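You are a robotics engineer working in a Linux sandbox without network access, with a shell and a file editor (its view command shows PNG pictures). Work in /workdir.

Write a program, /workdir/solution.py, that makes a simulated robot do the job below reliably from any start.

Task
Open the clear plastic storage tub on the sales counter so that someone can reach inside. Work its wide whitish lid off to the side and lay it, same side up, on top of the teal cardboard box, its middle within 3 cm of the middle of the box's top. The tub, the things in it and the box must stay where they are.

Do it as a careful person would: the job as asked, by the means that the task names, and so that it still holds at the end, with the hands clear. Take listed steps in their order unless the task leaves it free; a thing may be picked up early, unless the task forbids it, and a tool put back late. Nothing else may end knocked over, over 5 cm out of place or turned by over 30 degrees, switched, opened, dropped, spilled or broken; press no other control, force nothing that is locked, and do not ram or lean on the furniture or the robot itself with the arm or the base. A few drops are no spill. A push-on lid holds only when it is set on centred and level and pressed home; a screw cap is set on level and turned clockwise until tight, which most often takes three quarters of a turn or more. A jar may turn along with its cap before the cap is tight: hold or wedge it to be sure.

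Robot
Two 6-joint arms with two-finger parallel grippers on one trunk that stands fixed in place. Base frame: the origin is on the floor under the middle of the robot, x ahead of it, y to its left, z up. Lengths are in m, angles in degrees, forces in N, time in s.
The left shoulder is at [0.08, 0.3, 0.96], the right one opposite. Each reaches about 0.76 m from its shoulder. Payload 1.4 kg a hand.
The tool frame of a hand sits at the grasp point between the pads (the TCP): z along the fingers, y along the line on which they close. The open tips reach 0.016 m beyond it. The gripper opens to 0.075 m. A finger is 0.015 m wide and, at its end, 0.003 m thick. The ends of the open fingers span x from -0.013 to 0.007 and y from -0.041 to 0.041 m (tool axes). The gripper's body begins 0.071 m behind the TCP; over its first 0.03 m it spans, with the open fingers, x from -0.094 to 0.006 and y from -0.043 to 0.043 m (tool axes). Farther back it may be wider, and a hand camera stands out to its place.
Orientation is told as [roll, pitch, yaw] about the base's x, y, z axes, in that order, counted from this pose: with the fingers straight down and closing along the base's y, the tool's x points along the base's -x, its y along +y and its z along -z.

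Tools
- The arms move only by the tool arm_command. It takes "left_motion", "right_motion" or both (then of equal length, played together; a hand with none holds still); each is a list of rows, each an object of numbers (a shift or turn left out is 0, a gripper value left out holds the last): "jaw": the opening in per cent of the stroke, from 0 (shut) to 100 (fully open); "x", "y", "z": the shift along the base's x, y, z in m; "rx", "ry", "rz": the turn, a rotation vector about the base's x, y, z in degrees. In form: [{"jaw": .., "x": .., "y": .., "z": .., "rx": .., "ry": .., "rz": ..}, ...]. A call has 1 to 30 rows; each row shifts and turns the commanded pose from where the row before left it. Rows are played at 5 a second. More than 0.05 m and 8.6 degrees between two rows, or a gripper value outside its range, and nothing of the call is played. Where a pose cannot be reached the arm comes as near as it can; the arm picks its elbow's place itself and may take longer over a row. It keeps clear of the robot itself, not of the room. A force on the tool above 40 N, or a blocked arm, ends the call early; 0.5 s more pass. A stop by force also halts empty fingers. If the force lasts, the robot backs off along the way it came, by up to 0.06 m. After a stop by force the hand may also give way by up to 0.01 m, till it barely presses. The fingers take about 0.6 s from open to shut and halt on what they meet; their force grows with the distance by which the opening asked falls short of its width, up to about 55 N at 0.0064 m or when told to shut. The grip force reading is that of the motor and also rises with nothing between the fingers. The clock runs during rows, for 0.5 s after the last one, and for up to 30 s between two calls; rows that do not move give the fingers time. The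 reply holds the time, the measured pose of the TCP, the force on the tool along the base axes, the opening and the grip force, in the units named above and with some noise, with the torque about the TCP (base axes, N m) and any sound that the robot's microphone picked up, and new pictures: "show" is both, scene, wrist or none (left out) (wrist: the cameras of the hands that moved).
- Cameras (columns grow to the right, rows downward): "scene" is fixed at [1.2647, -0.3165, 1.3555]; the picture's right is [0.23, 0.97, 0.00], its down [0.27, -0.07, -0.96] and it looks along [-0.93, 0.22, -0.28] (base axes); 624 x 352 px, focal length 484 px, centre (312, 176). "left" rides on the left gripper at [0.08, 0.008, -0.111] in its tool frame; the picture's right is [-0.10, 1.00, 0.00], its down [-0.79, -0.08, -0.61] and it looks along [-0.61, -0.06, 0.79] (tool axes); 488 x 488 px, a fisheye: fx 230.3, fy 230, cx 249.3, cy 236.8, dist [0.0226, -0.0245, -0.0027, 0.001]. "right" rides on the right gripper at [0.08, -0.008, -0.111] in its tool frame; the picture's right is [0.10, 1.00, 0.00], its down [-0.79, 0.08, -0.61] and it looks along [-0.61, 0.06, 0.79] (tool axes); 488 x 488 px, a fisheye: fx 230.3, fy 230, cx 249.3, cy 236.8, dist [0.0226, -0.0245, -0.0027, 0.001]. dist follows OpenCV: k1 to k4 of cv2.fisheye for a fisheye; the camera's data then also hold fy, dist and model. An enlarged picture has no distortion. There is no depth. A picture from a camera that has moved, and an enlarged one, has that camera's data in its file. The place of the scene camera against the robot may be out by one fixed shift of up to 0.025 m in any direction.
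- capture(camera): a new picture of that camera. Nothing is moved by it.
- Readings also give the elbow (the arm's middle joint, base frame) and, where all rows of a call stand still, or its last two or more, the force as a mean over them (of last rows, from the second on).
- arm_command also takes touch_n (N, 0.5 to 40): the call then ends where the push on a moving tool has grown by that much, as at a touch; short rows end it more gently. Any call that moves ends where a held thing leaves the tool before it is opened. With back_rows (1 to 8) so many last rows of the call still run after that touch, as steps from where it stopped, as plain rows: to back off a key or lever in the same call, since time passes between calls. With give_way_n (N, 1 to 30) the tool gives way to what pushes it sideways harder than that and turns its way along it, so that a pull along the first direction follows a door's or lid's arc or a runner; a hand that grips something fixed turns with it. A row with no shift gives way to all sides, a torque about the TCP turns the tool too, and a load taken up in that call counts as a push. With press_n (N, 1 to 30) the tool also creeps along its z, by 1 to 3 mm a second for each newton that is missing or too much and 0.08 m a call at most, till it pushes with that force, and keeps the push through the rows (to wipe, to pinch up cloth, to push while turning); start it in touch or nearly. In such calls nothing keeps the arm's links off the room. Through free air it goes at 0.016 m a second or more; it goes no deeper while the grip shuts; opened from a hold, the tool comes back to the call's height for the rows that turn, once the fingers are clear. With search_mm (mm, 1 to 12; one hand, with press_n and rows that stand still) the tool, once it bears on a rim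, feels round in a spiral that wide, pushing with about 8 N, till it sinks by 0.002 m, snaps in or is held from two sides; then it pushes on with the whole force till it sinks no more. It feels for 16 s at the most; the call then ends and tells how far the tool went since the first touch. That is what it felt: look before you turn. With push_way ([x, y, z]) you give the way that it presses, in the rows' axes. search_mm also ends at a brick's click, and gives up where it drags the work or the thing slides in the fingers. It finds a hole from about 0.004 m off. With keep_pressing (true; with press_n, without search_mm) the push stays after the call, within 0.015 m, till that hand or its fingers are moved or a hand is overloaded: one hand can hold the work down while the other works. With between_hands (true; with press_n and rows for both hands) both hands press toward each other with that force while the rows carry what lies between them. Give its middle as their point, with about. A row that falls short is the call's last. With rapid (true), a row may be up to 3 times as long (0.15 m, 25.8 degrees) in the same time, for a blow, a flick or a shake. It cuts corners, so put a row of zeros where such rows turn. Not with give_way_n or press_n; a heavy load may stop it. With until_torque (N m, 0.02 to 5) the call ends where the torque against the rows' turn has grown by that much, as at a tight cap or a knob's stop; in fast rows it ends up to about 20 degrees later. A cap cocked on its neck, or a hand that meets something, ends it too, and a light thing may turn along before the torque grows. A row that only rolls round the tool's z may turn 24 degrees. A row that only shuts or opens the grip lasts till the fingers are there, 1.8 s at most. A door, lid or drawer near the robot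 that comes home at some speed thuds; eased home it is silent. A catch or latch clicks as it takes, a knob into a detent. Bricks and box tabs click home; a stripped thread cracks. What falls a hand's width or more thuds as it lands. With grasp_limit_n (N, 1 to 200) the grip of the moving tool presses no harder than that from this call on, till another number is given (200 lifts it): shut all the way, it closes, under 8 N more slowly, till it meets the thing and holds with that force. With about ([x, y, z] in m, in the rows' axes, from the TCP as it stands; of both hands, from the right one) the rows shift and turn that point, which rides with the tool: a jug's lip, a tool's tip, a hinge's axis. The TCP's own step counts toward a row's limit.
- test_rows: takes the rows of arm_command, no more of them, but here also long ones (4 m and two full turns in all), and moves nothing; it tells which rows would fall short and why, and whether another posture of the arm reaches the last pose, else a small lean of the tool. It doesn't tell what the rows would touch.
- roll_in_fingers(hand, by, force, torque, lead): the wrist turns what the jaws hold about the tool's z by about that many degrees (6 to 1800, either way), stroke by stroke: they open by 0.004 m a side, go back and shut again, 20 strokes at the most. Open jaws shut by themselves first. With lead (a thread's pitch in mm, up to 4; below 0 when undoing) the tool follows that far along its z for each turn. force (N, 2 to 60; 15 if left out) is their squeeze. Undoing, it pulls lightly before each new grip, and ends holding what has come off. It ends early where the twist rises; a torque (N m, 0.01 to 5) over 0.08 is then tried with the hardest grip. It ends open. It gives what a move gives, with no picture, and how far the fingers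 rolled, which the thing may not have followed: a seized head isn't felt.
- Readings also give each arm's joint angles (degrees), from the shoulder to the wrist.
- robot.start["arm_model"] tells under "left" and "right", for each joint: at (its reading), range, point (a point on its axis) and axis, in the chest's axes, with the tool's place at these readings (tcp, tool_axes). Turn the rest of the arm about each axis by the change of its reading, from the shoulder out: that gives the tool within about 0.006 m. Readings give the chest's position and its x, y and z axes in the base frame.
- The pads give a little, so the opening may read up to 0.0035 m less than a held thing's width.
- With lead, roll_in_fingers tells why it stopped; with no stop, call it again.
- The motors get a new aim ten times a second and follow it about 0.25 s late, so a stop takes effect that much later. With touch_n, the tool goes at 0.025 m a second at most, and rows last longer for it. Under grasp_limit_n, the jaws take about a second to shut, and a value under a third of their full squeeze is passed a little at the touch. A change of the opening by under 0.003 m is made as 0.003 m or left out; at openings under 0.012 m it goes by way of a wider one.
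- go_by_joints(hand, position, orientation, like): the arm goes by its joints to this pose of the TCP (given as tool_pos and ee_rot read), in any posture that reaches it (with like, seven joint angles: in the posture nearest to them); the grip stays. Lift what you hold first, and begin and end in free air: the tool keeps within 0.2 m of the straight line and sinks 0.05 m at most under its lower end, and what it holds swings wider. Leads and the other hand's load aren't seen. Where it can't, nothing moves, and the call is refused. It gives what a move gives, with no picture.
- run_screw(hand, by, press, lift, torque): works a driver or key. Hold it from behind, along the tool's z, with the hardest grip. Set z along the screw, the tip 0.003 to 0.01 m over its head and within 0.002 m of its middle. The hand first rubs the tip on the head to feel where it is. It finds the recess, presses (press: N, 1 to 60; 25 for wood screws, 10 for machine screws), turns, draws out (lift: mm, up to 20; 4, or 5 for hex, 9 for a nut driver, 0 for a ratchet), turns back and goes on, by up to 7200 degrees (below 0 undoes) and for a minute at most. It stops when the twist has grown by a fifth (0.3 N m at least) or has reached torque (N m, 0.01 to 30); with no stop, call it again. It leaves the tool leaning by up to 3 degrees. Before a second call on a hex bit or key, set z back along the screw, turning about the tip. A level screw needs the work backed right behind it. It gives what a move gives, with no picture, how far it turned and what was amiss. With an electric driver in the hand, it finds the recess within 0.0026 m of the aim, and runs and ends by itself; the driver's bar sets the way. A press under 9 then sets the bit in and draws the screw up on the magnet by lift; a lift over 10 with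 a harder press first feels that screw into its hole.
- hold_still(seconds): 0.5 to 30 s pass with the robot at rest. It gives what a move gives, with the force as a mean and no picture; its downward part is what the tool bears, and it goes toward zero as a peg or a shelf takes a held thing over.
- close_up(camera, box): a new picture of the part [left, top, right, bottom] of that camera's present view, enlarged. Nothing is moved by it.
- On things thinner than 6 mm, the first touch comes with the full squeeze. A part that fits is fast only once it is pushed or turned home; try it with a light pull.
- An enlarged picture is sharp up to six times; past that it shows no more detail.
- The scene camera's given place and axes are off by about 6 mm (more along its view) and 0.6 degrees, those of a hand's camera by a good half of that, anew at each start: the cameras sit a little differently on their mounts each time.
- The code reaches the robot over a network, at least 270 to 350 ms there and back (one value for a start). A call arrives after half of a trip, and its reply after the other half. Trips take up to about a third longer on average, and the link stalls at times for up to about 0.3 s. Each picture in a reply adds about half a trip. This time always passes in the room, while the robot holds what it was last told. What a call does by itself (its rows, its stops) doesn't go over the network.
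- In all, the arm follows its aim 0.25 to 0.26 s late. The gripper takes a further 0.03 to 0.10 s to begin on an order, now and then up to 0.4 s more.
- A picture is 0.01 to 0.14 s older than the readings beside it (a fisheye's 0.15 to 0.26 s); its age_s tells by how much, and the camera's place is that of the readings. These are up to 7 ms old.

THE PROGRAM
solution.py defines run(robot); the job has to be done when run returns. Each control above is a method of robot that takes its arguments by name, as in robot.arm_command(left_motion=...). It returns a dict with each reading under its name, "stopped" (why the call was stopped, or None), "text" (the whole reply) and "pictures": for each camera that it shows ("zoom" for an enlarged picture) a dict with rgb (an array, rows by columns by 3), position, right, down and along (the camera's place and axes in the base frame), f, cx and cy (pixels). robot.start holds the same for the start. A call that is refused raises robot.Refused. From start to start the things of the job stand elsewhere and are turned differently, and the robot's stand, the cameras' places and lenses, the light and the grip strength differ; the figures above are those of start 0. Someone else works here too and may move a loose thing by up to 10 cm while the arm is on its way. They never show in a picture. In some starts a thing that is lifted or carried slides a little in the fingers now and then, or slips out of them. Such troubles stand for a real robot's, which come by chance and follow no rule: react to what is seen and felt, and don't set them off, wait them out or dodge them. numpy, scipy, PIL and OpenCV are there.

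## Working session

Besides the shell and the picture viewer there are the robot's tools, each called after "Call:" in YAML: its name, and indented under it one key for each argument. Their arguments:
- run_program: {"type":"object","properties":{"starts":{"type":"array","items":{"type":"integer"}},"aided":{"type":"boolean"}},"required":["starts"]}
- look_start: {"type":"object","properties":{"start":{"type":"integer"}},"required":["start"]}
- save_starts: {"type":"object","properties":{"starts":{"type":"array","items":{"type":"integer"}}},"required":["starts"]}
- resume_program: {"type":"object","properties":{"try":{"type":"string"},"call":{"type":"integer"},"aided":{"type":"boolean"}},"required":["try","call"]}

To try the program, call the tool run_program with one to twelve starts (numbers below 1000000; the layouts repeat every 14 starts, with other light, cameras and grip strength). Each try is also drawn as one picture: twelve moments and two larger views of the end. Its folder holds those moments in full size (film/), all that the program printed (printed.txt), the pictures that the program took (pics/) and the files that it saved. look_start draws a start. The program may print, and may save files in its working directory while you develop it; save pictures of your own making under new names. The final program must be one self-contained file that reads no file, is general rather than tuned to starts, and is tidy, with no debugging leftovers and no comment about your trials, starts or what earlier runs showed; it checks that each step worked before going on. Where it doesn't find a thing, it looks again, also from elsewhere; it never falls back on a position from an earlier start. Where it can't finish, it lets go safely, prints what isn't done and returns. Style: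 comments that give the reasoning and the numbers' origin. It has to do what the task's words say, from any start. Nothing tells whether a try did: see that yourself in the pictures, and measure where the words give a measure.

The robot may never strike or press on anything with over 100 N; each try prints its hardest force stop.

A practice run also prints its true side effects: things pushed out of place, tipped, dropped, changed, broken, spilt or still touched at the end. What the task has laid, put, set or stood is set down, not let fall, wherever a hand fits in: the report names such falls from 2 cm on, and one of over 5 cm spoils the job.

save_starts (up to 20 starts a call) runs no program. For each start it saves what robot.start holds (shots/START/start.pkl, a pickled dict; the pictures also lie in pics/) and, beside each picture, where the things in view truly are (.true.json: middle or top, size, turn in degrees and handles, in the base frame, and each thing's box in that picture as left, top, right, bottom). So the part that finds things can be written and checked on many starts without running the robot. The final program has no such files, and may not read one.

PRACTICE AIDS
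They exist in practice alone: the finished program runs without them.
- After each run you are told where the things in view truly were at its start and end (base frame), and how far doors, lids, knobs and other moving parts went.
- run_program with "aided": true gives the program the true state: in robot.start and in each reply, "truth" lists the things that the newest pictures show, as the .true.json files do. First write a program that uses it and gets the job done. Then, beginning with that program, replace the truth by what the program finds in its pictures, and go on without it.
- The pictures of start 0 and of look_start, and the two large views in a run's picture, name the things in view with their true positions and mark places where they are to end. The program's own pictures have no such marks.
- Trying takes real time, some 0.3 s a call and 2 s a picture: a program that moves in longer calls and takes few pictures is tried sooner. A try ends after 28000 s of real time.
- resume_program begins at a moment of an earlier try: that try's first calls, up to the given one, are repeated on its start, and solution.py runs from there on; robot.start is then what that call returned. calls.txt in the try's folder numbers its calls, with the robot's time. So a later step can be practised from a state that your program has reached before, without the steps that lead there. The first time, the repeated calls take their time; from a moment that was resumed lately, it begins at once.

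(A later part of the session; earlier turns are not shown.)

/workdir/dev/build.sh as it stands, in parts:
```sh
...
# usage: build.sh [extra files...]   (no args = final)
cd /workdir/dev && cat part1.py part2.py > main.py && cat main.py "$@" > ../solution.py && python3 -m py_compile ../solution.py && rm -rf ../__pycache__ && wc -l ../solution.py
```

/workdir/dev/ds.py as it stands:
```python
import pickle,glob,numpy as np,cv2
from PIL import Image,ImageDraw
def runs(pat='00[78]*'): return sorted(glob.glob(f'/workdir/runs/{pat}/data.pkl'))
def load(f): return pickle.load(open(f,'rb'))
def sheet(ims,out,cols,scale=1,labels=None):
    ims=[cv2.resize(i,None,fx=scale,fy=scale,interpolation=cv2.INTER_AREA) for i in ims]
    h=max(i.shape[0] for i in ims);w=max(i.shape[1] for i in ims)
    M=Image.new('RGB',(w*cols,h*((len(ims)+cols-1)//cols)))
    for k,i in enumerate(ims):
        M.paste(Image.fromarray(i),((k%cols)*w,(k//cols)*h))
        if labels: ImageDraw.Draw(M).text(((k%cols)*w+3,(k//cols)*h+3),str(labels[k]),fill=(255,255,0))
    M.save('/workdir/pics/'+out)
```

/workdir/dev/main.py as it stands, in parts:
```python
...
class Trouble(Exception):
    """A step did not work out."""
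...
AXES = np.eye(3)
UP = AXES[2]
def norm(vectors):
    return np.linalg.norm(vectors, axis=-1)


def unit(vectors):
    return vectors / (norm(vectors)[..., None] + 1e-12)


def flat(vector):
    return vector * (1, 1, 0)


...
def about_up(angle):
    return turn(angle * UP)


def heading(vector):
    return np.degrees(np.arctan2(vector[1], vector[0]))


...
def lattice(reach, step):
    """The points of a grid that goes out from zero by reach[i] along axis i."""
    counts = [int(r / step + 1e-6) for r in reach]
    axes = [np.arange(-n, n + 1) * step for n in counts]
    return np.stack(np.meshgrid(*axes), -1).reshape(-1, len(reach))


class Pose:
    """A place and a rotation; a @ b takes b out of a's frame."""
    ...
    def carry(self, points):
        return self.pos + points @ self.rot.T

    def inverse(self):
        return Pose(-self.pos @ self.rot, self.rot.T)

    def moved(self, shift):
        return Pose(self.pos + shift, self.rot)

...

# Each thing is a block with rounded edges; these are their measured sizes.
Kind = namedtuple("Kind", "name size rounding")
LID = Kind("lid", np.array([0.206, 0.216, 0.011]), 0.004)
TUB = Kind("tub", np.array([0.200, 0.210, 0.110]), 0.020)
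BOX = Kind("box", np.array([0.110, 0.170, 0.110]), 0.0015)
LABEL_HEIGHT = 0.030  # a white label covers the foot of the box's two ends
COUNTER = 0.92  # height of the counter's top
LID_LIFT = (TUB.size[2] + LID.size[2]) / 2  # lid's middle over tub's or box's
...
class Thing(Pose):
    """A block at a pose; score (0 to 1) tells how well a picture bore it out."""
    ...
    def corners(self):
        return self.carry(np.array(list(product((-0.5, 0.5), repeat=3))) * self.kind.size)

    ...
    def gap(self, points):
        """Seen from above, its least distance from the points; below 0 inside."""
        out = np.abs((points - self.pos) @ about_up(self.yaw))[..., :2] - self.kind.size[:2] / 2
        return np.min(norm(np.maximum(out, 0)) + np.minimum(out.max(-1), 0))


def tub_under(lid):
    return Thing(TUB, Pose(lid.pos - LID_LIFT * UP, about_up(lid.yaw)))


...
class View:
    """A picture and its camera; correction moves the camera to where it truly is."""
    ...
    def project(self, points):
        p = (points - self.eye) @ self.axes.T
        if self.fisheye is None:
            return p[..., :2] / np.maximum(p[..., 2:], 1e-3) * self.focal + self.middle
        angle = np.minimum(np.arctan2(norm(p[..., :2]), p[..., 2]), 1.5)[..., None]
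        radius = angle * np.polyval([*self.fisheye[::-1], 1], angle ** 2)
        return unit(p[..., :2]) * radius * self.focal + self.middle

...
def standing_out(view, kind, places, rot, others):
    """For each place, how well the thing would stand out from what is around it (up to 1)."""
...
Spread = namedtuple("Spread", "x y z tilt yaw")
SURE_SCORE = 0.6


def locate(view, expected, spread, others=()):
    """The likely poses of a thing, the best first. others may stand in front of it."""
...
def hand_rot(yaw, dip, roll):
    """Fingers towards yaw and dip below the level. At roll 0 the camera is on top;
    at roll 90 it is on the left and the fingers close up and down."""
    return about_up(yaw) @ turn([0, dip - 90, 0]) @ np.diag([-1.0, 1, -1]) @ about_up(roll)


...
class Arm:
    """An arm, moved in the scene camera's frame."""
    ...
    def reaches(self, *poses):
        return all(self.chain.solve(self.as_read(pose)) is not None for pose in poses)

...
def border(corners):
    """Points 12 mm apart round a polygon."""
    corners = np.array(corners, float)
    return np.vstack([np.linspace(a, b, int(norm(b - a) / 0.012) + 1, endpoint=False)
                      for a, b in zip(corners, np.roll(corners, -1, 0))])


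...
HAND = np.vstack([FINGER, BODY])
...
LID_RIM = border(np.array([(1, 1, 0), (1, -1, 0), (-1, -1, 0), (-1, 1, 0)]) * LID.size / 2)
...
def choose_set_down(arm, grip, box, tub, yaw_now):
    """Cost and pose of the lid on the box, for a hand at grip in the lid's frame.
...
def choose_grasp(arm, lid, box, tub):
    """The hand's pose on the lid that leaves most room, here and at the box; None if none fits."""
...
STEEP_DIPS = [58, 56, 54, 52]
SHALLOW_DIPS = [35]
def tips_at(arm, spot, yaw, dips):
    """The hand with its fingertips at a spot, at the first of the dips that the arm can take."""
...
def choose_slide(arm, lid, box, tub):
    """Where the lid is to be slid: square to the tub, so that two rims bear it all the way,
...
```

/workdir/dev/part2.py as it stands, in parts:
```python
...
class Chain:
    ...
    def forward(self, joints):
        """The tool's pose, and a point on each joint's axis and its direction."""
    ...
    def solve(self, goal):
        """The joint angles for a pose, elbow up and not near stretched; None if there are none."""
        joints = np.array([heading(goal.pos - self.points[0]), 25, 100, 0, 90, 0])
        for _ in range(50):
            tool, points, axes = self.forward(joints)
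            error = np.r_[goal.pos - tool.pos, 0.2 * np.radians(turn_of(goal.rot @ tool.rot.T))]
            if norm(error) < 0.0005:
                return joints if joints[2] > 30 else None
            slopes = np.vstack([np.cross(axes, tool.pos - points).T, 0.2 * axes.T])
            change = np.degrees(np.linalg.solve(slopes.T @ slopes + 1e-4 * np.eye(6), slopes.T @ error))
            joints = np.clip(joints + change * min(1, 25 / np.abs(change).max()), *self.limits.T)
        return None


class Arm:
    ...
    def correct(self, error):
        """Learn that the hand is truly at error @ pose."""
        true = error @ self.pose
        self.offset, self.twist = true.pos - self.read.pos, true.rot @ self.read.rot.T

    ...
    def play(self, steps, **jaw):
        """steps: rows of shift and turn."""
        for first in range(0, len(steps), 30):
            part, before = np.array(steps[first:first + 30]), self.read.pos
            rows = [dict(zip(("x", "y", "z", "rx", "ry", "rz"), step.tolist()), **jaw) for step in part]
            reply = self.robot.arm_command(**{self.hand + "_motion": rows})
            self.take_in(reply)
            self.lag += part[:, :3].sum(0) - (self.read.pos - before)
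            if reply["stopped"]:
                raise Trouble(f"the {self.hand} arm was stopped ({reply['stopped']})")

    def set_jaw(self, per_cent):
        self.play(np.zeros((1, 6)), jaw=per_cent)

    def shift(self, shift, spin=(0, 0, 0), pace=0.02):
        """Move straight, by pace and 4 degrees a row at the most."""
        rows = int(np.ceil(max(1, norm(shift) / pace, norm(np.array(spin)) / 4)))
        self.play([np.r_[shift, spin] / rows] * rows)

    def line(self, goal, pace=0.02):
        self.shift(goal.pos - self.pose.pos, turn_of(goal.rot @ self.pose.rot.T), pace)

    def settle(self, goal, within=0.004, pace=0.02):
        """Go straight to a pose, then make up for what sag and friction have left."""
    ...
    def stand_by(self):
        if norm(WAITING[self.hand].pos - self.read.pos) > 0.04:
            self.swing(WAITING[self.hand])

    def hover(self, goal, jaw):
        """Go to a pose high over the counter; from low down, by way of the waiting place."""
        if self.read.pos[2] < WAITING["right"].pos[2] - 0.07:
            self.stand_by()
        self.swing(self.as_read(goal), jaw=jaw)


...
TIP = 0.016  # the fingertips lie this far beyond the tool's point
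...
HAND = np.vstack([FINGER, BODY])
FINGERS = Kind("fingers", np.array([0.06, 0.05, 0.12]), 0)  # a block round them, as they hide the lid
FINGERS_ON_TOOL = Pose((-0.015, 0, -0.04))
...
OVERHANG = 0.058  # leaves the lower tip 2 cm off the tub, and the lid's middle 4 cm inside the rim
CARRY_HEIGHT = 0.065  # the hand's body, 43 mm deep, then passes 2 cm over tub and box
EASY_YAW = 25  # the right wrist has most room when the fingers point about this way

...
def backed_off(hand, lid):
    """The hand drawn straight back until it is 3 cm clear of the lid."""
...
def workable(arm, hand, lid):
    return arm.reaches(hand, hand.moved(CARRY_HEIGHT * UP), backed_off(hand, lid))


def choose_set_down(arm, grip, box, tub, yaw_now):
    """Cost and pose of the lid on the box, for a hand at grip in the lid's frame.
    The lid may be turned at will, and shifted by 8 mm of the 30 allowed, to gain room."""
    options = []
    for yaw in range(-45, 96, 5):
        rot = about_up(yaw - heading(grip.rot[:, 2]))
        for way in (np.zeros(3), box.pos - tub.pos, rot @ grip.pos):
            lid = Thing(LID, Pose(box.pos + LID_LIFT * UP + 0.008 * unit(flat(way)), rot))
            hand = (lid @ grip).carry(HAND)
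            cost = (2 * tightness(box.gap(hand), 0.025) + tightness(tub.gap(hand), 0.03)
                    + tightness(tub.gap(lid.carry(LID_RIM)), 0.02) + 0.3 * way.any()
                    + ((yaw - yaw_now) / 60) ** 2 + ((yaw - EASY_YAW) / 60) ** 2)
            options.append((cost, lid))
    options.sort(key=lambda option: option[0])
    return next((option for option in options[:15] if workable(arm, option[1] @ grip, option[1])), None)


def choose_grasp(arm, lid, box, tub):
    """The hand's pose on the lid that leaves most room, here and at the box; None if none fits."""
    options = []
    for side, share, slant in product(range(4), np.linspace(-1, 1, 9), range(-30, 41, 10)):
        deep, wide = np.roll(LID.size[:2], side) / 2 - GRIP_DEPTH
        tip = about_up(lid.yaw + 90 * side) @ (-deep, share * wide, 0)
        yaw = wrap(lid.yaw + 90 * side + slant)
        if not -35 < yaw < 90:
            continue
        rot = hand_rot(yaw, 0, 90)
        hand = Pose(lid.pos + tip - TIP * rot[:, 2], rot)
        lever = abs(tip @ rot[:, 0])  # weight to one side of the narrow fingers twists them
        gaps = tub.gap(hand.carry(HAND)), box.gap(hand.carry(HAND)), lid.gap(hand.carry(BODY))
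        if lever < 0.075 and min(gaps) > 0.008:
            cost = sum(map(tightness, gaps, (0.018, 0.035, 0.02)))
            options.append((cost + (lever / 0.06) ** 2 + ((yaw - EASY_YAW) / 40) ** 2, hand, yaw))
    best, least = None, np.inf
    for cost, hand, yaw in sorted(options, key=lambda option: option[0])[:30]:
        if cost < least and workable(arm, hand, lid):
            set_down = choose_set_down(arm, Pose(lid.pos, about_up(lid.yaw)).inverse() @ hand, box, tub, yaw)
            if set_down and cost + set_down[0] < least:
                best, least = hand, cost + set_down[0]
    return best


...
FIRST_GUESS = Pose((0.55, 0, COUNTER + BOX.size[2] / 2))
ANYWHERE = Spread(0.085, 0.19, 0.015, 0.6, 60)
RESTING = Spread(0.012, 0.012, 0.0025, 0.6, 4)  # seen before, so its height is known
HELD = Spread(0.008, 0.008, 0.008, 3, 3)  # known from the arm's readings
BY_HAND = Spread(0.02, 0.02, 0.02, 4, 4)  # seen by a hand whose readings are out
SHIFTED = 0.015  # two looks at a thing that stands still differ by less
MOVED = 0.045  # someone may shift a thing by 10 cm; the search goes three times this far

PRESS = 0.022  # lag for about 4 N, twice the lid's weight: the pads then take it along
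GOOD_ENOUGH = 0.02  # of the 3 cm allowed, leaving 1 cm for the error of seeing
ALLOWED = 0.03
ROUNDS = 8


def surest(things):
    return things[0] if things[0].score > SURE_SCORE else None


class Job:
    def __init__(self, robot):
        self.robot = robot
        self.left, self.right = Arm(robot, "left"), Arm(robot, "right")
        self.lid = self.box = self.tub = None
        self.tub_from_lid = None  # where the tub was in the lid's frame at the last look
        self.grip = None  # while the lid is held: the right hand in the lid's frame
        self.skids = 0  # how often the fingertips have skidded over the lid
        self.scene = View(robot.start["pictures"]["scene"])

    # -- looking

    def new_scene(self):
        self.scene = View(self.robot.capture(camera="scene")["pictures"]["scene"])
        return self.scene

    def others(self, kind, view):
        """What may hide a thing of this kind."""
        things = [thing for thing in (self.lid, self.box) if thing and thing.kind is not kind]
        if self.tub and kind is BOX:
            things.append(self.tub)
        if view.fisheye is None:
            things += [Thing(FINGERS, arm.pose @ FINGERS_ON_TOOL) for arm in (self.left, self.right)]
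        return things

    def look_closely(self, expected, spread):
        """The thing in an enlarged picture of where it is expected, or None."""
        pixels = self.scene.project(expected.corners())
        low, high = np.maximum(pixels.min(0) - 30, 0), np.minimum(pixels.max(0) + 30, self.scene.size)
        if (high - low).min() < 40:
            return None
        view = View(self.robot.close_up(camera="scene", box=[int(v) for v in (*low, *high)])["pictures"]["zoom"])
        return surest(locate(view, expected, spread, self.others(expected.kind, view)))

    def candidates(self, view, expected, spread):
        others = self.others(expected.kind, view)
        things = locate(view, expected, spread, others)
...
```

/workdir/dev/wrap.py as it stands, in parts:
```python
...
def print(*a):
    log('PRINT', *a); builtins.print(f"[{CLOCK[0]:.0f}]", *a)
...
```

```bash
cd /workdir/dev && cat > t19.py <<'E'
from main import *
from ds import load
import time,sys
np.set_printoptions(precision=3,suppress=True,linewidth=200)
class R: pass
r=R(); r.start=load('/workdir/shots/0/start.pkl')
a=Arm(r,'right'); l=Arm(r,'left'); rng=np.random.default_rng(int(sys.argv[1])); wide=int(sys.argv[2])
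TR=border(np.array([(1,1,0),(1,-1,0),(-1,-1,0),(-1,1,0)])*TUB.size/2)
n=0;bad=0
while n<int(sys.argv[3]):
    if wide: tp=[rng.uniform(0.47,0.68),rng.uniform(0.07,0.33),0.975]; ty=rng.uniform(-30,30)
    else: tp=[rng.choice([0.55,0.6]),rng.choice([0.15,0.2,0.25]),0.975]; ty=0
    tub=Thing(TUB,Pose(tp,about_up(ty)))
    box=Thing(BOX,Pose([rng.uniform(0.43-0.04*wide,0.64+0.05*wide),rng.uniform(-0.30-0.08*wide,0.03),0.975],about_up(rng.uniform(-90,90))))
    if box.gap(tub.carry(TR))<0.02 or tub.gap(box.pos)<0.105: continue
    n+=1; lid=Thing(LID,tub.moved(LID_LIFT*UP)); t0=time.time(); head=f'tub {tub.pos[:2]} {ty:.0f} box {box.pos[:2]} {box.yaw:.0f}'
    try:
        g=choose_slide(a,lid,box,tub); sl=Thing(LID,Pose(g,lid.rot))
        hand=choose_grasp(a,sl,box,tub); grip=sl.inverse()@hand
        c,p=choose_set_down(a,grip,box,tub,heading(hand.rot[:,2])); H=p@grip
        yaw=heading(lid.pos-l.chain.points[0]); ahead=about_up(yaw)[:,0]
        t=tips_at(l,lid.pos+0.005*UP,yaw,STEEP_DIPS+SHALLOW_DIPS); tips_at(l,lid.pos+0.05*UP,yaw,range(round(t.tilt)-90,25,-2))
        ok=[l.reaches(Pose(lid.pos+h*UP-b*ahead,hand_rot(yaw,50,90))) for b,h in ((0.06, 0.12), (0.10, 0.14), (0.16, 0.16))]
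        ok2=[a.reaches(Pose(hand.pos+h*UP-b*hand.rot[:,2],hand_rot(heading(hand.rot[:,2]),d,90))) for b,h,d in ((0.04, 0.16, 10), (0, 0.17, 20), (0.05, 0.14, 0), (0.10, 0.12, 0))]
        gaps=np.array([tub.gap(hand.carry(HAND)),box.gap(hand.carry(HAND)),box.gap(H.carry(HAND)),tub.gap(H.carry(HAND)),tub.gap(p.carry(LID_RIM))])
        flag=gaps[:4].min()<0.012 or gaps[4]<0.003 or not any(ok) or not any(ok2) or abs(heading(lid.pos-g)-ty)>5
        if flag: print(head,'way',round(heading(g-lid.pos)),'yaw',round(heading(hand.rot[:,2])),round(heading(H.rot[:,2])),gaps,np.array(ok+ok2,int),round(t.tilt-90),f'{time.time()-t0:.1f}s')
    except Trouble as e: print(head,'FAIL',e,f'{time.time()-t0:.1f}s'); bad+=1
print('bad',bad,'of',n)
E
(OMP_NUM_THREADS=1 timeout 550 python3 t19.py 0 0 100 > /tmp/a.txt &  OMP_NUM_THREADS=1 timeout 550 python3 t19.py 1 1 60 > /tmp/b.txt; wait); cat /tmp/a.txt /tmp/b.txt
```

```text
bad 0 of 100
tub [0.577 0.317] -21 box [ 0.675 -0.252] -14 way -111 yaw 19 10 [0.02  0.345 0.024 0.414 0.29 ] [1 1 1 1 0 1 1] 58 0.2s
tub [0.615 0.116] -6 box [ 0.392 -0.272] -14 FAIL there is no side from which the right hand could take the lid 6.4s
tub [0.679 0.133] -15 box [ 0.412 -0.274] 47 way 165 yaw -5 15 [0.023 0.189 0.039 0.452 0.22 ] [0 0 0 1 0 1 1] 35 11.3s
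tub [0.615 0.2  ] -25 box [ 0.537 -0.293] -66 way -115 yaw 15 20 [0.02  0.251 0.021 0.453 0.274] [1 1 1 1 1 1 1] 58 3.9s
tub [0.673 0.174] -12 box [ 0.644 -0.329] 42 way 168 yaw 28 25 [0.017 0.281 0.025 0.423 0.28 ] [0 0 0 1 1 1 1] 35 0.2s
tub [0.546 0.268] -28 box [ 0.524 -0.228] -4 way -118 yaw 32 30 [0.022 0.208 0.029 0.41  0.231] [1 1 1 1 1 1 1] 58 1.0s
tub [0.502 0.203] -21 box [ 0.605 -0.267] -66 way -111 yaw 19 20 [0.02  0.292 0.021 0.362 0.203] [1 1 1 1 1 1 1] 58 2.3s
tub [0.495 0.164] -24 box [ 0.57  -0.273] -42 way -114 yaw 16 -20 [0.02  0.285 0.026 0.185 0.171] [1 1 1 1 1 1 1] 58 1.5s
tub [0.603 0.23 ] -28 box [ 0.632 -0.057] 75 way -118 yaw 12 35 [0.02  0.137 0.023 0.225 0.04 ] [1 1 1 1 1 1 1] 58 0.4s
tub [0.611 0.25 ] -20 box [ 0.397 -0.353] 84 FAIL there is no side from which the right hand could take the lid 8.5s
tub [0.673 0.189] 20 box [ 0.407 -0.222] 11 FAIL there is no side from which the right hand could take the lid 6.7s
tub [0.547 0.085] 8 box [ 0.404 -0.352] -76 FAIL there is no side from which the right hand could take the lid 5.8s
bad 4 of 60
```

```bash
cd /workdir/dev && cp part1.py part1_v1.py && cp part2.py part2_v1.py && python3 - <<'E'
s=open('part1.py').read()
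def rep(a,b):
    global s
    assert s.count(a)==1,(s.count(a),a)
    s=s.replace(a,b)
rep('''# Each thing is a block with rounded edges; these are their measured sizes.
Kind = namedtuple("Kind", "name size rounding")
LID = Kind("lid", np.array([0.206, 0.216, 0.011]), 0.004)
TUB = Kind("tub", np.array([0.200, 0.210, 0.110]), 0.020)
BOX = Kind("box", np.array([0.110, 0.170, 0.110]), 0.0015)
''','''# Each thing is a block with rounded edges; these are their measured sizes. sure is the share
# of its edges that a fit must meet. A misplaced lid can still meet two of its four sides; the
# box's colour is its own, and clutter may hide its foot, so less will do there.
Kind = namedtuple("Kind", "name size rounding sure", defaults=(0, 1))
LID = Kind("lid", np.array([0.206, 0.216, 0.011]), 0.004, 0.62)
BOX = Kind("box", np.array([0.110, 0.170, 0.110]), 0.0015, 0.45)
TUB = Kind("tub", np.array([0.200, 0.210, 0.110]), 0.020)
''')
rep('SURE_SCORE = 0.6\n','')
open('part1.py','w').write(s)

s=open('part2.py').read()
rep('''            reply = self.robot.arm_command(**{self.hand + "_motion": rows})
''','''            try:
                reply = self.robot.arm_command(**{self.hand + "_motion": rows})
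            except self.robot.Refused as refusal:
                raise Trouble(f"a move was refused ({refusal})") from refusal
''')
rep('''        for _ in range(50):
            tool, points, axes = self.forward(joints)
''','''        for _ in range(50):
            tool, points, axes = self.forward(joints)
''')
rep('''            joints = np.clip(joints + change * min(1, 25 / np.abs(change).max()), *self.limits.T)
        return None
''','''            change = np.clip(joints + change * min(1, 25 / np.abs(change).max()), *self.limits.T) - joints
            if norm(change) < 0.02:  # stuck at a joint's end
                break
            joints = joints + change
        return None
''')
rep('FINGERS = Kind("fingers", np.array([0.06, 0.05, 0.12]), 0)  #','FINGERS = Kind("fingers", np.array([0.06, 0.05, 0.12]))  #')
rep('''            options.append((cost, lid))
    options.sort(key=lambda option: option[0])
    return next((option for option in options[:15] if workable(arm, option[1] @ grip, option[1])), None)
''','''            if min(box.gap(hand), tub.gap(hand)) > LEAST_GAP:
                options.append((cost, lid))
    options.sort(key=lambda option: option[0])
    return next((option for option in options if workable(arm, option[1] @ grip, option[1])), None)
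''')
rep("min(gaps) > 0.008:","min(gaps) > LEAST_GAP:")
rep("EASY_YAW = 25 ","LEAST_GAP = 0.008  # how well the place of an aligned hand is known\nEASY_YAW = 25 ")
job=s[s.index('def surest(things):'):]
new='''def surest(things):
    return things[0] if things[0].score > things[0].kind.sure else None


class Job:
    def __init__(self, robot):
        self.robot = robot
        self.left, self.right = Arm(robot, "left"), Arm(robot, "right")
        self.lid = self.box = self.tub = None
        self.tub_from_lid = None  # where the tub was in the lid's frame at the last look
        self.grip = None  # while the lid is held: the right hand in the lid's frame
        self.skids = 0  # how often the fingertips have skidded over the lid
        self.scene = View(robot.start["pictures"]["scene"])

    # -- looking

    def new_scene(self):
        self.scene = View(self.robot.capture(camera="scene")["pictures"]["scene"])
        return self.scene

    def others(self, kind, view):
        """What may hide a thing of this kind."""
        things = [thing for thing in (self.lid, self.box) if thing and thing.kind is not kind]
        if self.tub and kind is BOX:
            things.append(self.tub)
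        if view.fisheye is None:
            things += [Thing(FINGERS, arm.pose @ FINGERS_ON_TOOL) for arm in (self.left, self.right)]
        return things

    def candidates(self, view, expected, spread):
        others = self.others(expected.kind, view)
        things = locate(view, expected, spread, others)
        if spread.y >= ANYWHERE.y and expected.kind is LID:
            # A white cloth on the counter can look just like it, but has no tub under it.
            things.sort(key=lambda lid: -lid.score - 0.5 * standing_out(
                view, TUB, tub_under(lid).pos[None], lid.rot, [lid, *others])[0])
        return things

    def look_closely(self, expected, spread):
        """The thing in an enlarged picture of where it is expected, or None."""
        pixels = self.scene.project(expected.corners())
        low, high = np.maximum(pixels.min(0) - 30, 0), np.minimum(pixels.max(0) + 30, self.scene.size)
        if (high - low).min() < 40:
            return None
        reply = self.robot.close_up(camera="scene", box=[int(v) for v in (*low, *high)])
        return surest(self.candidates(View(reply["pictures"]["zoom"]), expected, spread))

    def still_there(self, thing):
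        """The thing seen anew if it is where it was, else None."""
        seen = self.look_closely(thing, RESTING)
        return seen if seen and norm(seen.pos - thing.pos) < SHIFTED else None

    def look_widely(self, expected, spread):
        """The thing from the whole scene picture, then enlarged, or None."""
        rough = self.candidates(self.new_scene(), expected, spread)[0]
        if rough.score < rough.kind.sure - 0.15:
            return None
        # The yaw stays free: only the enlarged picture tells the lid's length from its width.
        return self.look_closely(rough, spread._replace(x=0.014, y=0.014, z=min(spread.z, 0.014)))

    def look_from_above(self, expected, spread):
        """The thing as the left camera sees it from its waiting place, or None."""
        self.left.stand_by()
        known = self.box if expected.kind is LID else self.lid
        if known:
            self.align(self.left, known, self.left.view(), known.kind.sure)
        return surest(self.candidates(self.left.view(), expected, Spread(*np.maximum(spread, BY_HAND))))

    def search(self, expected, spread):
        thing = self.look_widely(expected, spread) or self.look_from_above(expected, spread)
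        if not thing:
            raise Trouble(f"the {expected.kind.name} is not to be seen")
        return thing

    def look_at_box(self):
        seen = self.still_there(self.box)
        if self.off_middle() > 0.06:
            self.box = seen or self.search(self.box, MOVED)
        elif not seen:
            # The lid may hide most of it. Then only a plain sight elsewhere shows a move.
            elsewhere = self.look_widely(self.box, MOVED)
            if elsewhere and elsewhere.score > BOX.sure + 0.15:
                self.box = elsewhere

    def look_at_tub(self):
        """The clear tub shows too faintly to be measured as well as its lid was. So it is
        taken to be where it was, or to have gone with the lid, unless it plainly is not."""
        view = self.new_scene()
        others = self.others(TUB, view)

        def best_near(pose, reach, step):
            places = pose.pos + lattice((reach, reach, 0), step)
            contrast = standing_out(view, TUB, places, pose.rot, others)
            return contrast.max(), Pose(places[contrast.argmax()], pose.rot)

        options = [(best_near(self.tub, 0.006, 0.006)[0], self.tub)]
        if self.tub_from_lid:
            along = self.lid @ self.tub_from_lid
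            options.append((best_near(along, 0.006, 0.006)[0] - 0.1, along))
        for yaw in range(-30, 31, 10):
            contrast, pose = best_near(Pose(self.tub.pos, about_up(self.tub.yaw + yaw)), 3 * MOVED.x, 0.008)
            options.append((contrast - 0.25, pose))
        self.tub = Thing(TUB, max(options, key=lambda option: option[0])[1])

    def look_around(self):
        if self.tub is None:
            self.box = self.search(Thing(BOX, FIRST_GUESS), ANYWHERE)
            self.lid = self.search(Thing(LID, FIRST_GUESS.moved(LID_LIFT * UP)), ANYWHERE)
            self.tub = tub_under(self.lid)
        else:
            self.lid = self.still_there(self.lid) or self.search(self.lid, MOVED)
            self.look_at_box()
            self.look_at_tub()
        self.tub_from_lid = self.lid.inverse() @ self.tub if self.lid_on_tub() else None

    def confirm_lid(self):
        if not self.still_there(self.lid):
            raise Trouble("the lid is no longer where it was")

    def confirm_box(self):
        was = self.box
        self.look_at_box()
        if norm(self.box.pos - was.pos) > SHIFTED:
            raise Trouble("the box is no longer where it was")

    def align(self, arm, thing, view, to_beat):
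        """Correct an arm by where its camera sees a known thing, if the fit beats a score."""
        seen = self.candidates(view, thing, BY_HAND)[0]
        if seen.score > to_beat:
            arm.correct(thing @ seen.inverse())
        return max(seen.score, to_beat)

    def align_from(self, arm, places, jaw):
        """Look at the lid from one place after the other until the fit leaves no doubt:
        glare on the tub's wall can pass for more lid, but not from everywhere."""
        best = LID.sure
        for place in filter(arm.reaches, places):
            arm.hover(place, jaw)
            view = arm.view()
            self.confirm_lid()
            best = self.align(arm, self.lid, view, best)
            if best > 0.83:  # more than three sides of the four
                break
        if best == LID.sure:
            raise Trouble(f"the {arm.hand} camera does not see the lid")

    def off_middle(self):
        return norm(flat(self.lid.pos - self.box.pos))

    def lid_on_tub(self):
        return self.tub.gap(self.lid.pos) < 0

    # -- sliding the lid

    def slide_lid(self):
        arm, goal = self.left, choose_slide(self.right, self.lid, self.box, self.tub)
        if norm(goal - self.lid.pos) < 0.005:
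            raise Trouble("sliding the lid brings nothing")
        way = unit(goal - self.lid.pos)
        yaw = heading(self.lid.pos - arm.chain.points[0])
        ahead = about_up(yaw)[:, 0]
        self.align_from(arm, [Pose(self.lid.pos + height * UP - back * ahead, hand_rot(yaw, dip, 90))
                              for back, height, dip in LEFT_VIEWS], jaw=0)

        # A little off the middle on the leading side: there the rims always bear the push.
        spot = self.lid.pos + 0.008 * way + LID.size[2] / 2 * UP
        touch = tips_at(arm, spot, yaw, SHALLOW_DIPS if self.skids % 2 else STEEP_DIPS + SHALLOW_DIPS)
        dips = range(round(touch.tilt) - 90, 25, -2)  # higher up, the wrist cannot bend down as far
        arm.settle(tips_at(arm, spot + 0.045 * UP, yaw, dips), within=0.006)
        self.confirm_lid()
        arm.line(tips_at(arm, spot + 0.015 * UP, yaw, dips), pace=0.01)
        arm.line(touch.moved(0.008 * UP), pace=0.01)
        arm.lag[:] = 0
        try:
            self.press_down(touch, ahead)
            self.draw_lid(goal, way)
        finally:
            # Taking back just the lag lets the fingers come off without pushing the lid on.
            arm.shift(0.01 * UP - arm.lag, pace=0.01)
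            arm.shift(0.05 * UP)

    def press_down(self, touch, ahead):
        arm = self.left
        press = PRESS + 0.004 * min(self.skids, 4)
        while -arm.lag[2] < press - 0.003:
            if arm.pose.pos[2] < touch.pos[2] - 0.025:
                raise Trouble("the left fingers find no lid")
            # Under load the arm straightens and its tip would creep ahead; the slant undoes that.
            depth = min(0.012, press + arm.lag[2])
            arm.shift(-depth * (UP + 0.375 * ahead), pace=0.005)

    def draw_lid(self, goal, way):
        """The soft arm falls short of each pull, so look and pull again."""
        arm = self.left
        for _ in range(4):
            rest = flat(goal - self.lid.pos)
            if rest @ way < 0.005:
                return
            tip = arm.pose.carry(TIP * AXES[2])
            if self.tub.gap(tip + rest) > -0.018:  # pressing beyond the rim would tip the lid
                return
            arm.shift(rest, pace=0.006)
            drawn = flat(arm.pose.carry(TIP * AXES[2]) - tip)
            was = self.lid
            self.lid = self.look_closely(Thing(LID, was.moved(drawn / 2)), RESTING) or was
            if (drawn - (self.lid.pos - was.pos)) @ way > SHIFTED:
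                self.skids += 1
                raise Trouble("the lid does not follow the fingertips")

    # -- moving the lid

    def take_lid(self, hand):
        arm = self.right
        ahead = hand.rot[:, 2]
        self.align_from(arm, [Pose(hand.pos + height * UP - back * ahead, hand_rot(heading(ahead), dip, 90))
                              for back, height, dip in RIGHT_VIEWS],
                        jaw=70)  # 52 mm: 2 cm of play over and under the lid
        self.look_at_box()
        hand = choose_grasp(arm, self.lid, self.box, self.tub)
        if hand is None:
            raise Trouble("the right hand has no room to take the lid")

        before = backed_off(hand, self.lid)
        arm.line(before.moved(CARRY_HEIGHT * UP))
        self.confirm_box()
        arm.settle(before)
        self.confirm_lid()
        arm.settle(hand, pace=0.012)
        self.grip = self.lid.inverse() @ arm.pose
        arm.set_jaw(30)
        arm.set_jaw(0)
        self.check_hold()

    def check_hold(self):
        """The opening reads up to 3.5 mm under the lid's thickness, and near 0 without it."""
        if not 0.005 < self.right.opening < LID.size[2] + 0.006:
            raise Trouble("the lid is not between the fingers")

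    def held_lid(self):
        return Thing(LID, self.right.pose @ self.grip.inverse())

    def look_at_held_lid(self):
        """The lid droops in the fingers and may slide in them: see anew how it is held."""
        self.check_hold()
        expected = self.held_lid()
        self.lid = self.look_closely(expected, HELD) or self.look_closely(expected, SLID) or expected
        self.grip = self.lid.inverse() @ self.right.pose

    def lift_lid(self, rest_height):
        arm = self.right
        rise = rest_height + CARRY_HEIGHT - self.held_lid().pos[2]
        arm.settle(arm.pose.moved(rise * UP), within=0.01, pace=0.01)
        self.look_at_held_lid()

    def lower_lid(self, place, depth):
        """Bring the lid down on a place, or up to depth lower, until something takes its weight."""
        arm = self.right
        arm.line((place @ self.grip).moved(0.012 * UP), pace=0.01)
        held_up = 0
        for _ in np.arange(0.012, -depth, -0.006):
            arm.lag[:] = 0
            arm.shift(-0.006 * UP, pace=0.003)
            held_up = max(0, held_up - arm.lag[2] - 0.001)  # 1 mm a step is only friction
            if held_up > 0.005:
                return
        raise Trouble("nothing takes the lid's weight")

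    def set_lid_on_box(self):
        arm = self.right
        for height in (CARRY_HEIGHT, 0.035):
            choice = choose_set_down(arm, self.grip, self.box, self.tub, heading(arm.pose.rot[:, 2]))
            if choice is None:
                raise Trouble("the box is out of the right arm's reach")
            place = choice[1]
            arm.settle((place @ self.grip).moved(height * UP), within=0.005)
            self.look_at_held_lid()
            self.confirm_box()
        self.lower_lid(place, depth=0.04)
        self.look_at_held_lid()
        self.confirm_box()
        if self.off_middle() > GOOD_ENOUGH or self.lid.pos[2] > place.pos[2] + 0.012:
            raise Trouble("the lid has not come down on the box's middle")

    def put_lid_back(self, place):
        """If what it lay on has gone meanwhile, it is taken on down to the counter."""
        self.lift_lid(place.pos[2])
        self.right.settle((place @ self.grip).moved(CARRY_HEIGHT * UP), within=0.006)
        self.look_at_held_lid()
        self.lower_lid(place, depth=TUB.size[2])

    def let_go(self):
        """Open the right hand, and take it back and up without touching the lid."""
        arm = self.right
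        hand = arm.pose
        if self.grip:  # set down or lost, the lid is next looked for level, at the height of the tops
            lid, self.grip = self.held_lid(), None
            self.lid = Thing(LID, Pose(flat(lid.pos) + (self.box.pos[2] + LID_LIFT) * UP, about_up(lid.yaw)))
            arm.set_jaw(22)  # a little at first, so that the lid settles softly
            hand = hand.moved(0.006 * UP)  # takes back the push with which it was set down
        if hand.pos[2] < self.lid.pos[2] + 0.05:
            arm.set_jaw(95)
            arm.line(hand)
            if self.lid.gap(hand.carry(HAND)) < 0.02:
                arm.line(backed_off(hand, self.lid), pace=0.012)
            arm.shift((self.lid.pos[2] + 0.11 - arm.pose.pos[2]) * UP)

    def move_lid(self, hand):
        origin = self.lid
        try:
            self.take_lid(hand)
            for _ in range(4):
                try:
                    self.lift_lid(origin.pos[2])
                    self.look_at_box()
                    self.look_at_tub()
                    self.set_lid_on_box()
                    return
                except Trouble as trouble:
                    self.check_hold()
                    print(f"Trying again, as {trouble}.")
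            self.put_lid_back(origin)
        finally:
            self.let_go()

    def advance(self):
        """Take the step that is due, and clear the scene for the next look."""
        far_enough = not self.lid_on_tub() or norm(flat(self.lid.pos - self.tub.pos)) > OVERHANG - 0.01
        hand = far_enough and choose_grasp(self.right, self.lid, self.box, self.tub)
        if not hand and not self.lid_on_tub():
            raise Trouble("the right hand cannot take the lid where it lies")
        try:
            if hand:
                self.move_lid(hand)
            else:
                self.slide_lid()
        finally:
            (self.right if hand else self.left).stand_by()


def run(robot):
    job = Job(robot)
    for rounds_left in reversed(range(ROUNDS)):
        try:
            job.look_around()
            off_middle = job.off_middle()
            if off_middle < (GOOD_ENOUGH if rounds_left else ALLOWED):
                print(f"Done: the lid lies on the box, {off_middle * 1000:.0f} mm from its middle.")
                return
            if rounds_left:
                job.advance()
        except (Trouble, robot.Refused) as trouble:
            print(f"Looking again, as {trouble}.")
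    print("Not done: the lid does not lie on the middle of the box. The hands hold nothing.")
'''
s=s.replace(job,new)
rep('''MOVED = 0.045  # someone may shift a thing by 10 cm; the search goes three times this far
''','''
# Whence the hands look at the lid: this far back and up from it, with this dip.
LEFT_VIEWS = [(0.06, 0.12, 50), (0.10, 0.14, 50), (0.16, 0.16, 50), (0.12, 0.13, 32)]
RIGHT_VIEWS = [(0.04, 0.16, 10), (0, 0.17, 20), (0.05, 0.14, 0), (0.10, 0.12, 0)]
''')
rep('''HELD = Spread(0.008, 0.008, 0.008, 3, 3)  # known from the arm's readings
''','''MOVED = Spread(0.045, 0.045, 0.0025, 0.6, 15)  # someone may shift it by 10 cm
HELD = Spread(0.008, 0.008, 0.008, 3, 3)  # known from the arm's readings
SLID = Spread(0.02, 0.02, 0.012, 5, 10)  # it has slid in the fingers
''')
rep("ROUNDS = 8","ROUNDS = 10  # three are needed when nothing goes wrong")
open('part2.py','w').write(s)
E
cat part1.py part2.py > main.py; sed -i 's/ok=\[l.reaches(Pose(lid.pos+h\*UP-b\*ahead,hand_rot(yaw,50,90))) for b,h in .*/ok=[l.reaches(Pose(lid.pos+h*UP-b*ahead,hand_rot(yaw,d,90))) for b,h,d in LEFT_VIEWS]/' t19.py
(OMP_NUM_THREADS=1 timeout 550 python3 t19.py 0 0 100 > /tmp/a.txt &  OMP_NUM_THREADS=1 timeout 550 python3 t19.py 1 1 60 > /tmp/b.txt; wait); cat /tmp/a.txt /tmp/b.txt
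```

```text
bad 0 of 100
tub [0.577 0.317] -21 box [ 0.675 -0.252] -14 way -111 yaw 19 10 [0.02  0.345 0.024 0.414 0.29 ] [1 1 1 1 1 0 1 1] 58 0.3s
tub [0.615 0.116] -6 box [ 0.392 -0.272] -14 FAIL there is no side from which the right hand could take the lid 5.0s
tub [0.615 0.2  ] -25 box [ 0.537 -0.293] -66 way -115 yaw 15 20 [0.02  0.251 0.021 0.453 0.274] [1 1 1 1 1 1 1 1] 58 3.3s
tub [0.546 0.268] -28 box [ 0.524 -0.228] -4 way -118 yaw 32 30 [0.022 0.208 0.029 0.41  0.231] [1 1 1 1 1 1 1 1] 58 0.4s
tub [0.502 0.203] -21 box [ 0.605 -0.267] -66 way -111 yaw 19 20 [0.02  0.292 0.021 0.362 0.203] [1 1 1 1 1 1 1 1] 58 2.1s
tub [0.495 0.164] -24 box [ 0.57  -0.273] -42 way -114 yaw 16 -20 [0.02  0.285 0.026 0.185 0.171] [1 1 1 1 1 1 1 1] 58 1.3s
tub [0.603 0.23 ] -28 box [ 0.632 -0.057] 75 way -118 yaw 12 35 [0.02  0.137 0.023 0.225 0.04 ] [1 1 1 1 1 1 1 1] 58 0.4s
tub [0.611 0.25 ] -20 box [ 0.397 -0.353] 84 way -110 yaw 50 5 [0.023 0.132 0.026 0.579 0.394] [1 1 1 1 1 0 1 1] 58 23.1s
tub [0.673 0.189] 20 box [ 0.407 -0.222] 11 FAIL there is no side from which the right hand could take the lid 4.5s
tub [0.547 0.085] 8 box [ 0.404 -0.352] -76 FAIL there is no side from which the right hand could take the lid 7.4s
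bad 3 of 60
```

```bash
cd /workdir; ls; ls dev; cat dev/build.sh; wc dev/part1.py dev/part2.py dev/wrap.py
```

```text
dev
pics
runs
shots
solution.py
start0
tab.py
aided1.py
base.py
brief.sh
build.sh
dbg.py
ds.py
e1.py
e2.py
e3.py
e4.py
e5.py
kin.py
main.py
mont.py
part1.py
part1_v1.py
part2.py
part2_v1.py
sumlog.py
t1.py
t10.py
t11.py
t12.py
t13.py
t14.py
t15.py
t16.py
t17.py
t18.py
t19.py
t2.py
t3.py
t4.py
t5.py
t6.py
t7.py
t8.py
t9.py
vis.py
vis_old.py
wrap.py
#!/bin/bash
# usage: build.sh [extra files...]   (no args = final)
cd /workdir/dev && cat part1.py part2.py > main.py && cat main.py "$@" > ../solution.py && python3 -m py_compile ../solution.py && rm -rf ../__pycache__ && wc -l ../solution.py
  375  2369 17173 dev/part1.py
  642  3664 30278 dev/part2.py
   71   394  3385 dev/wrap.py
 1088  6427 50836 total
```

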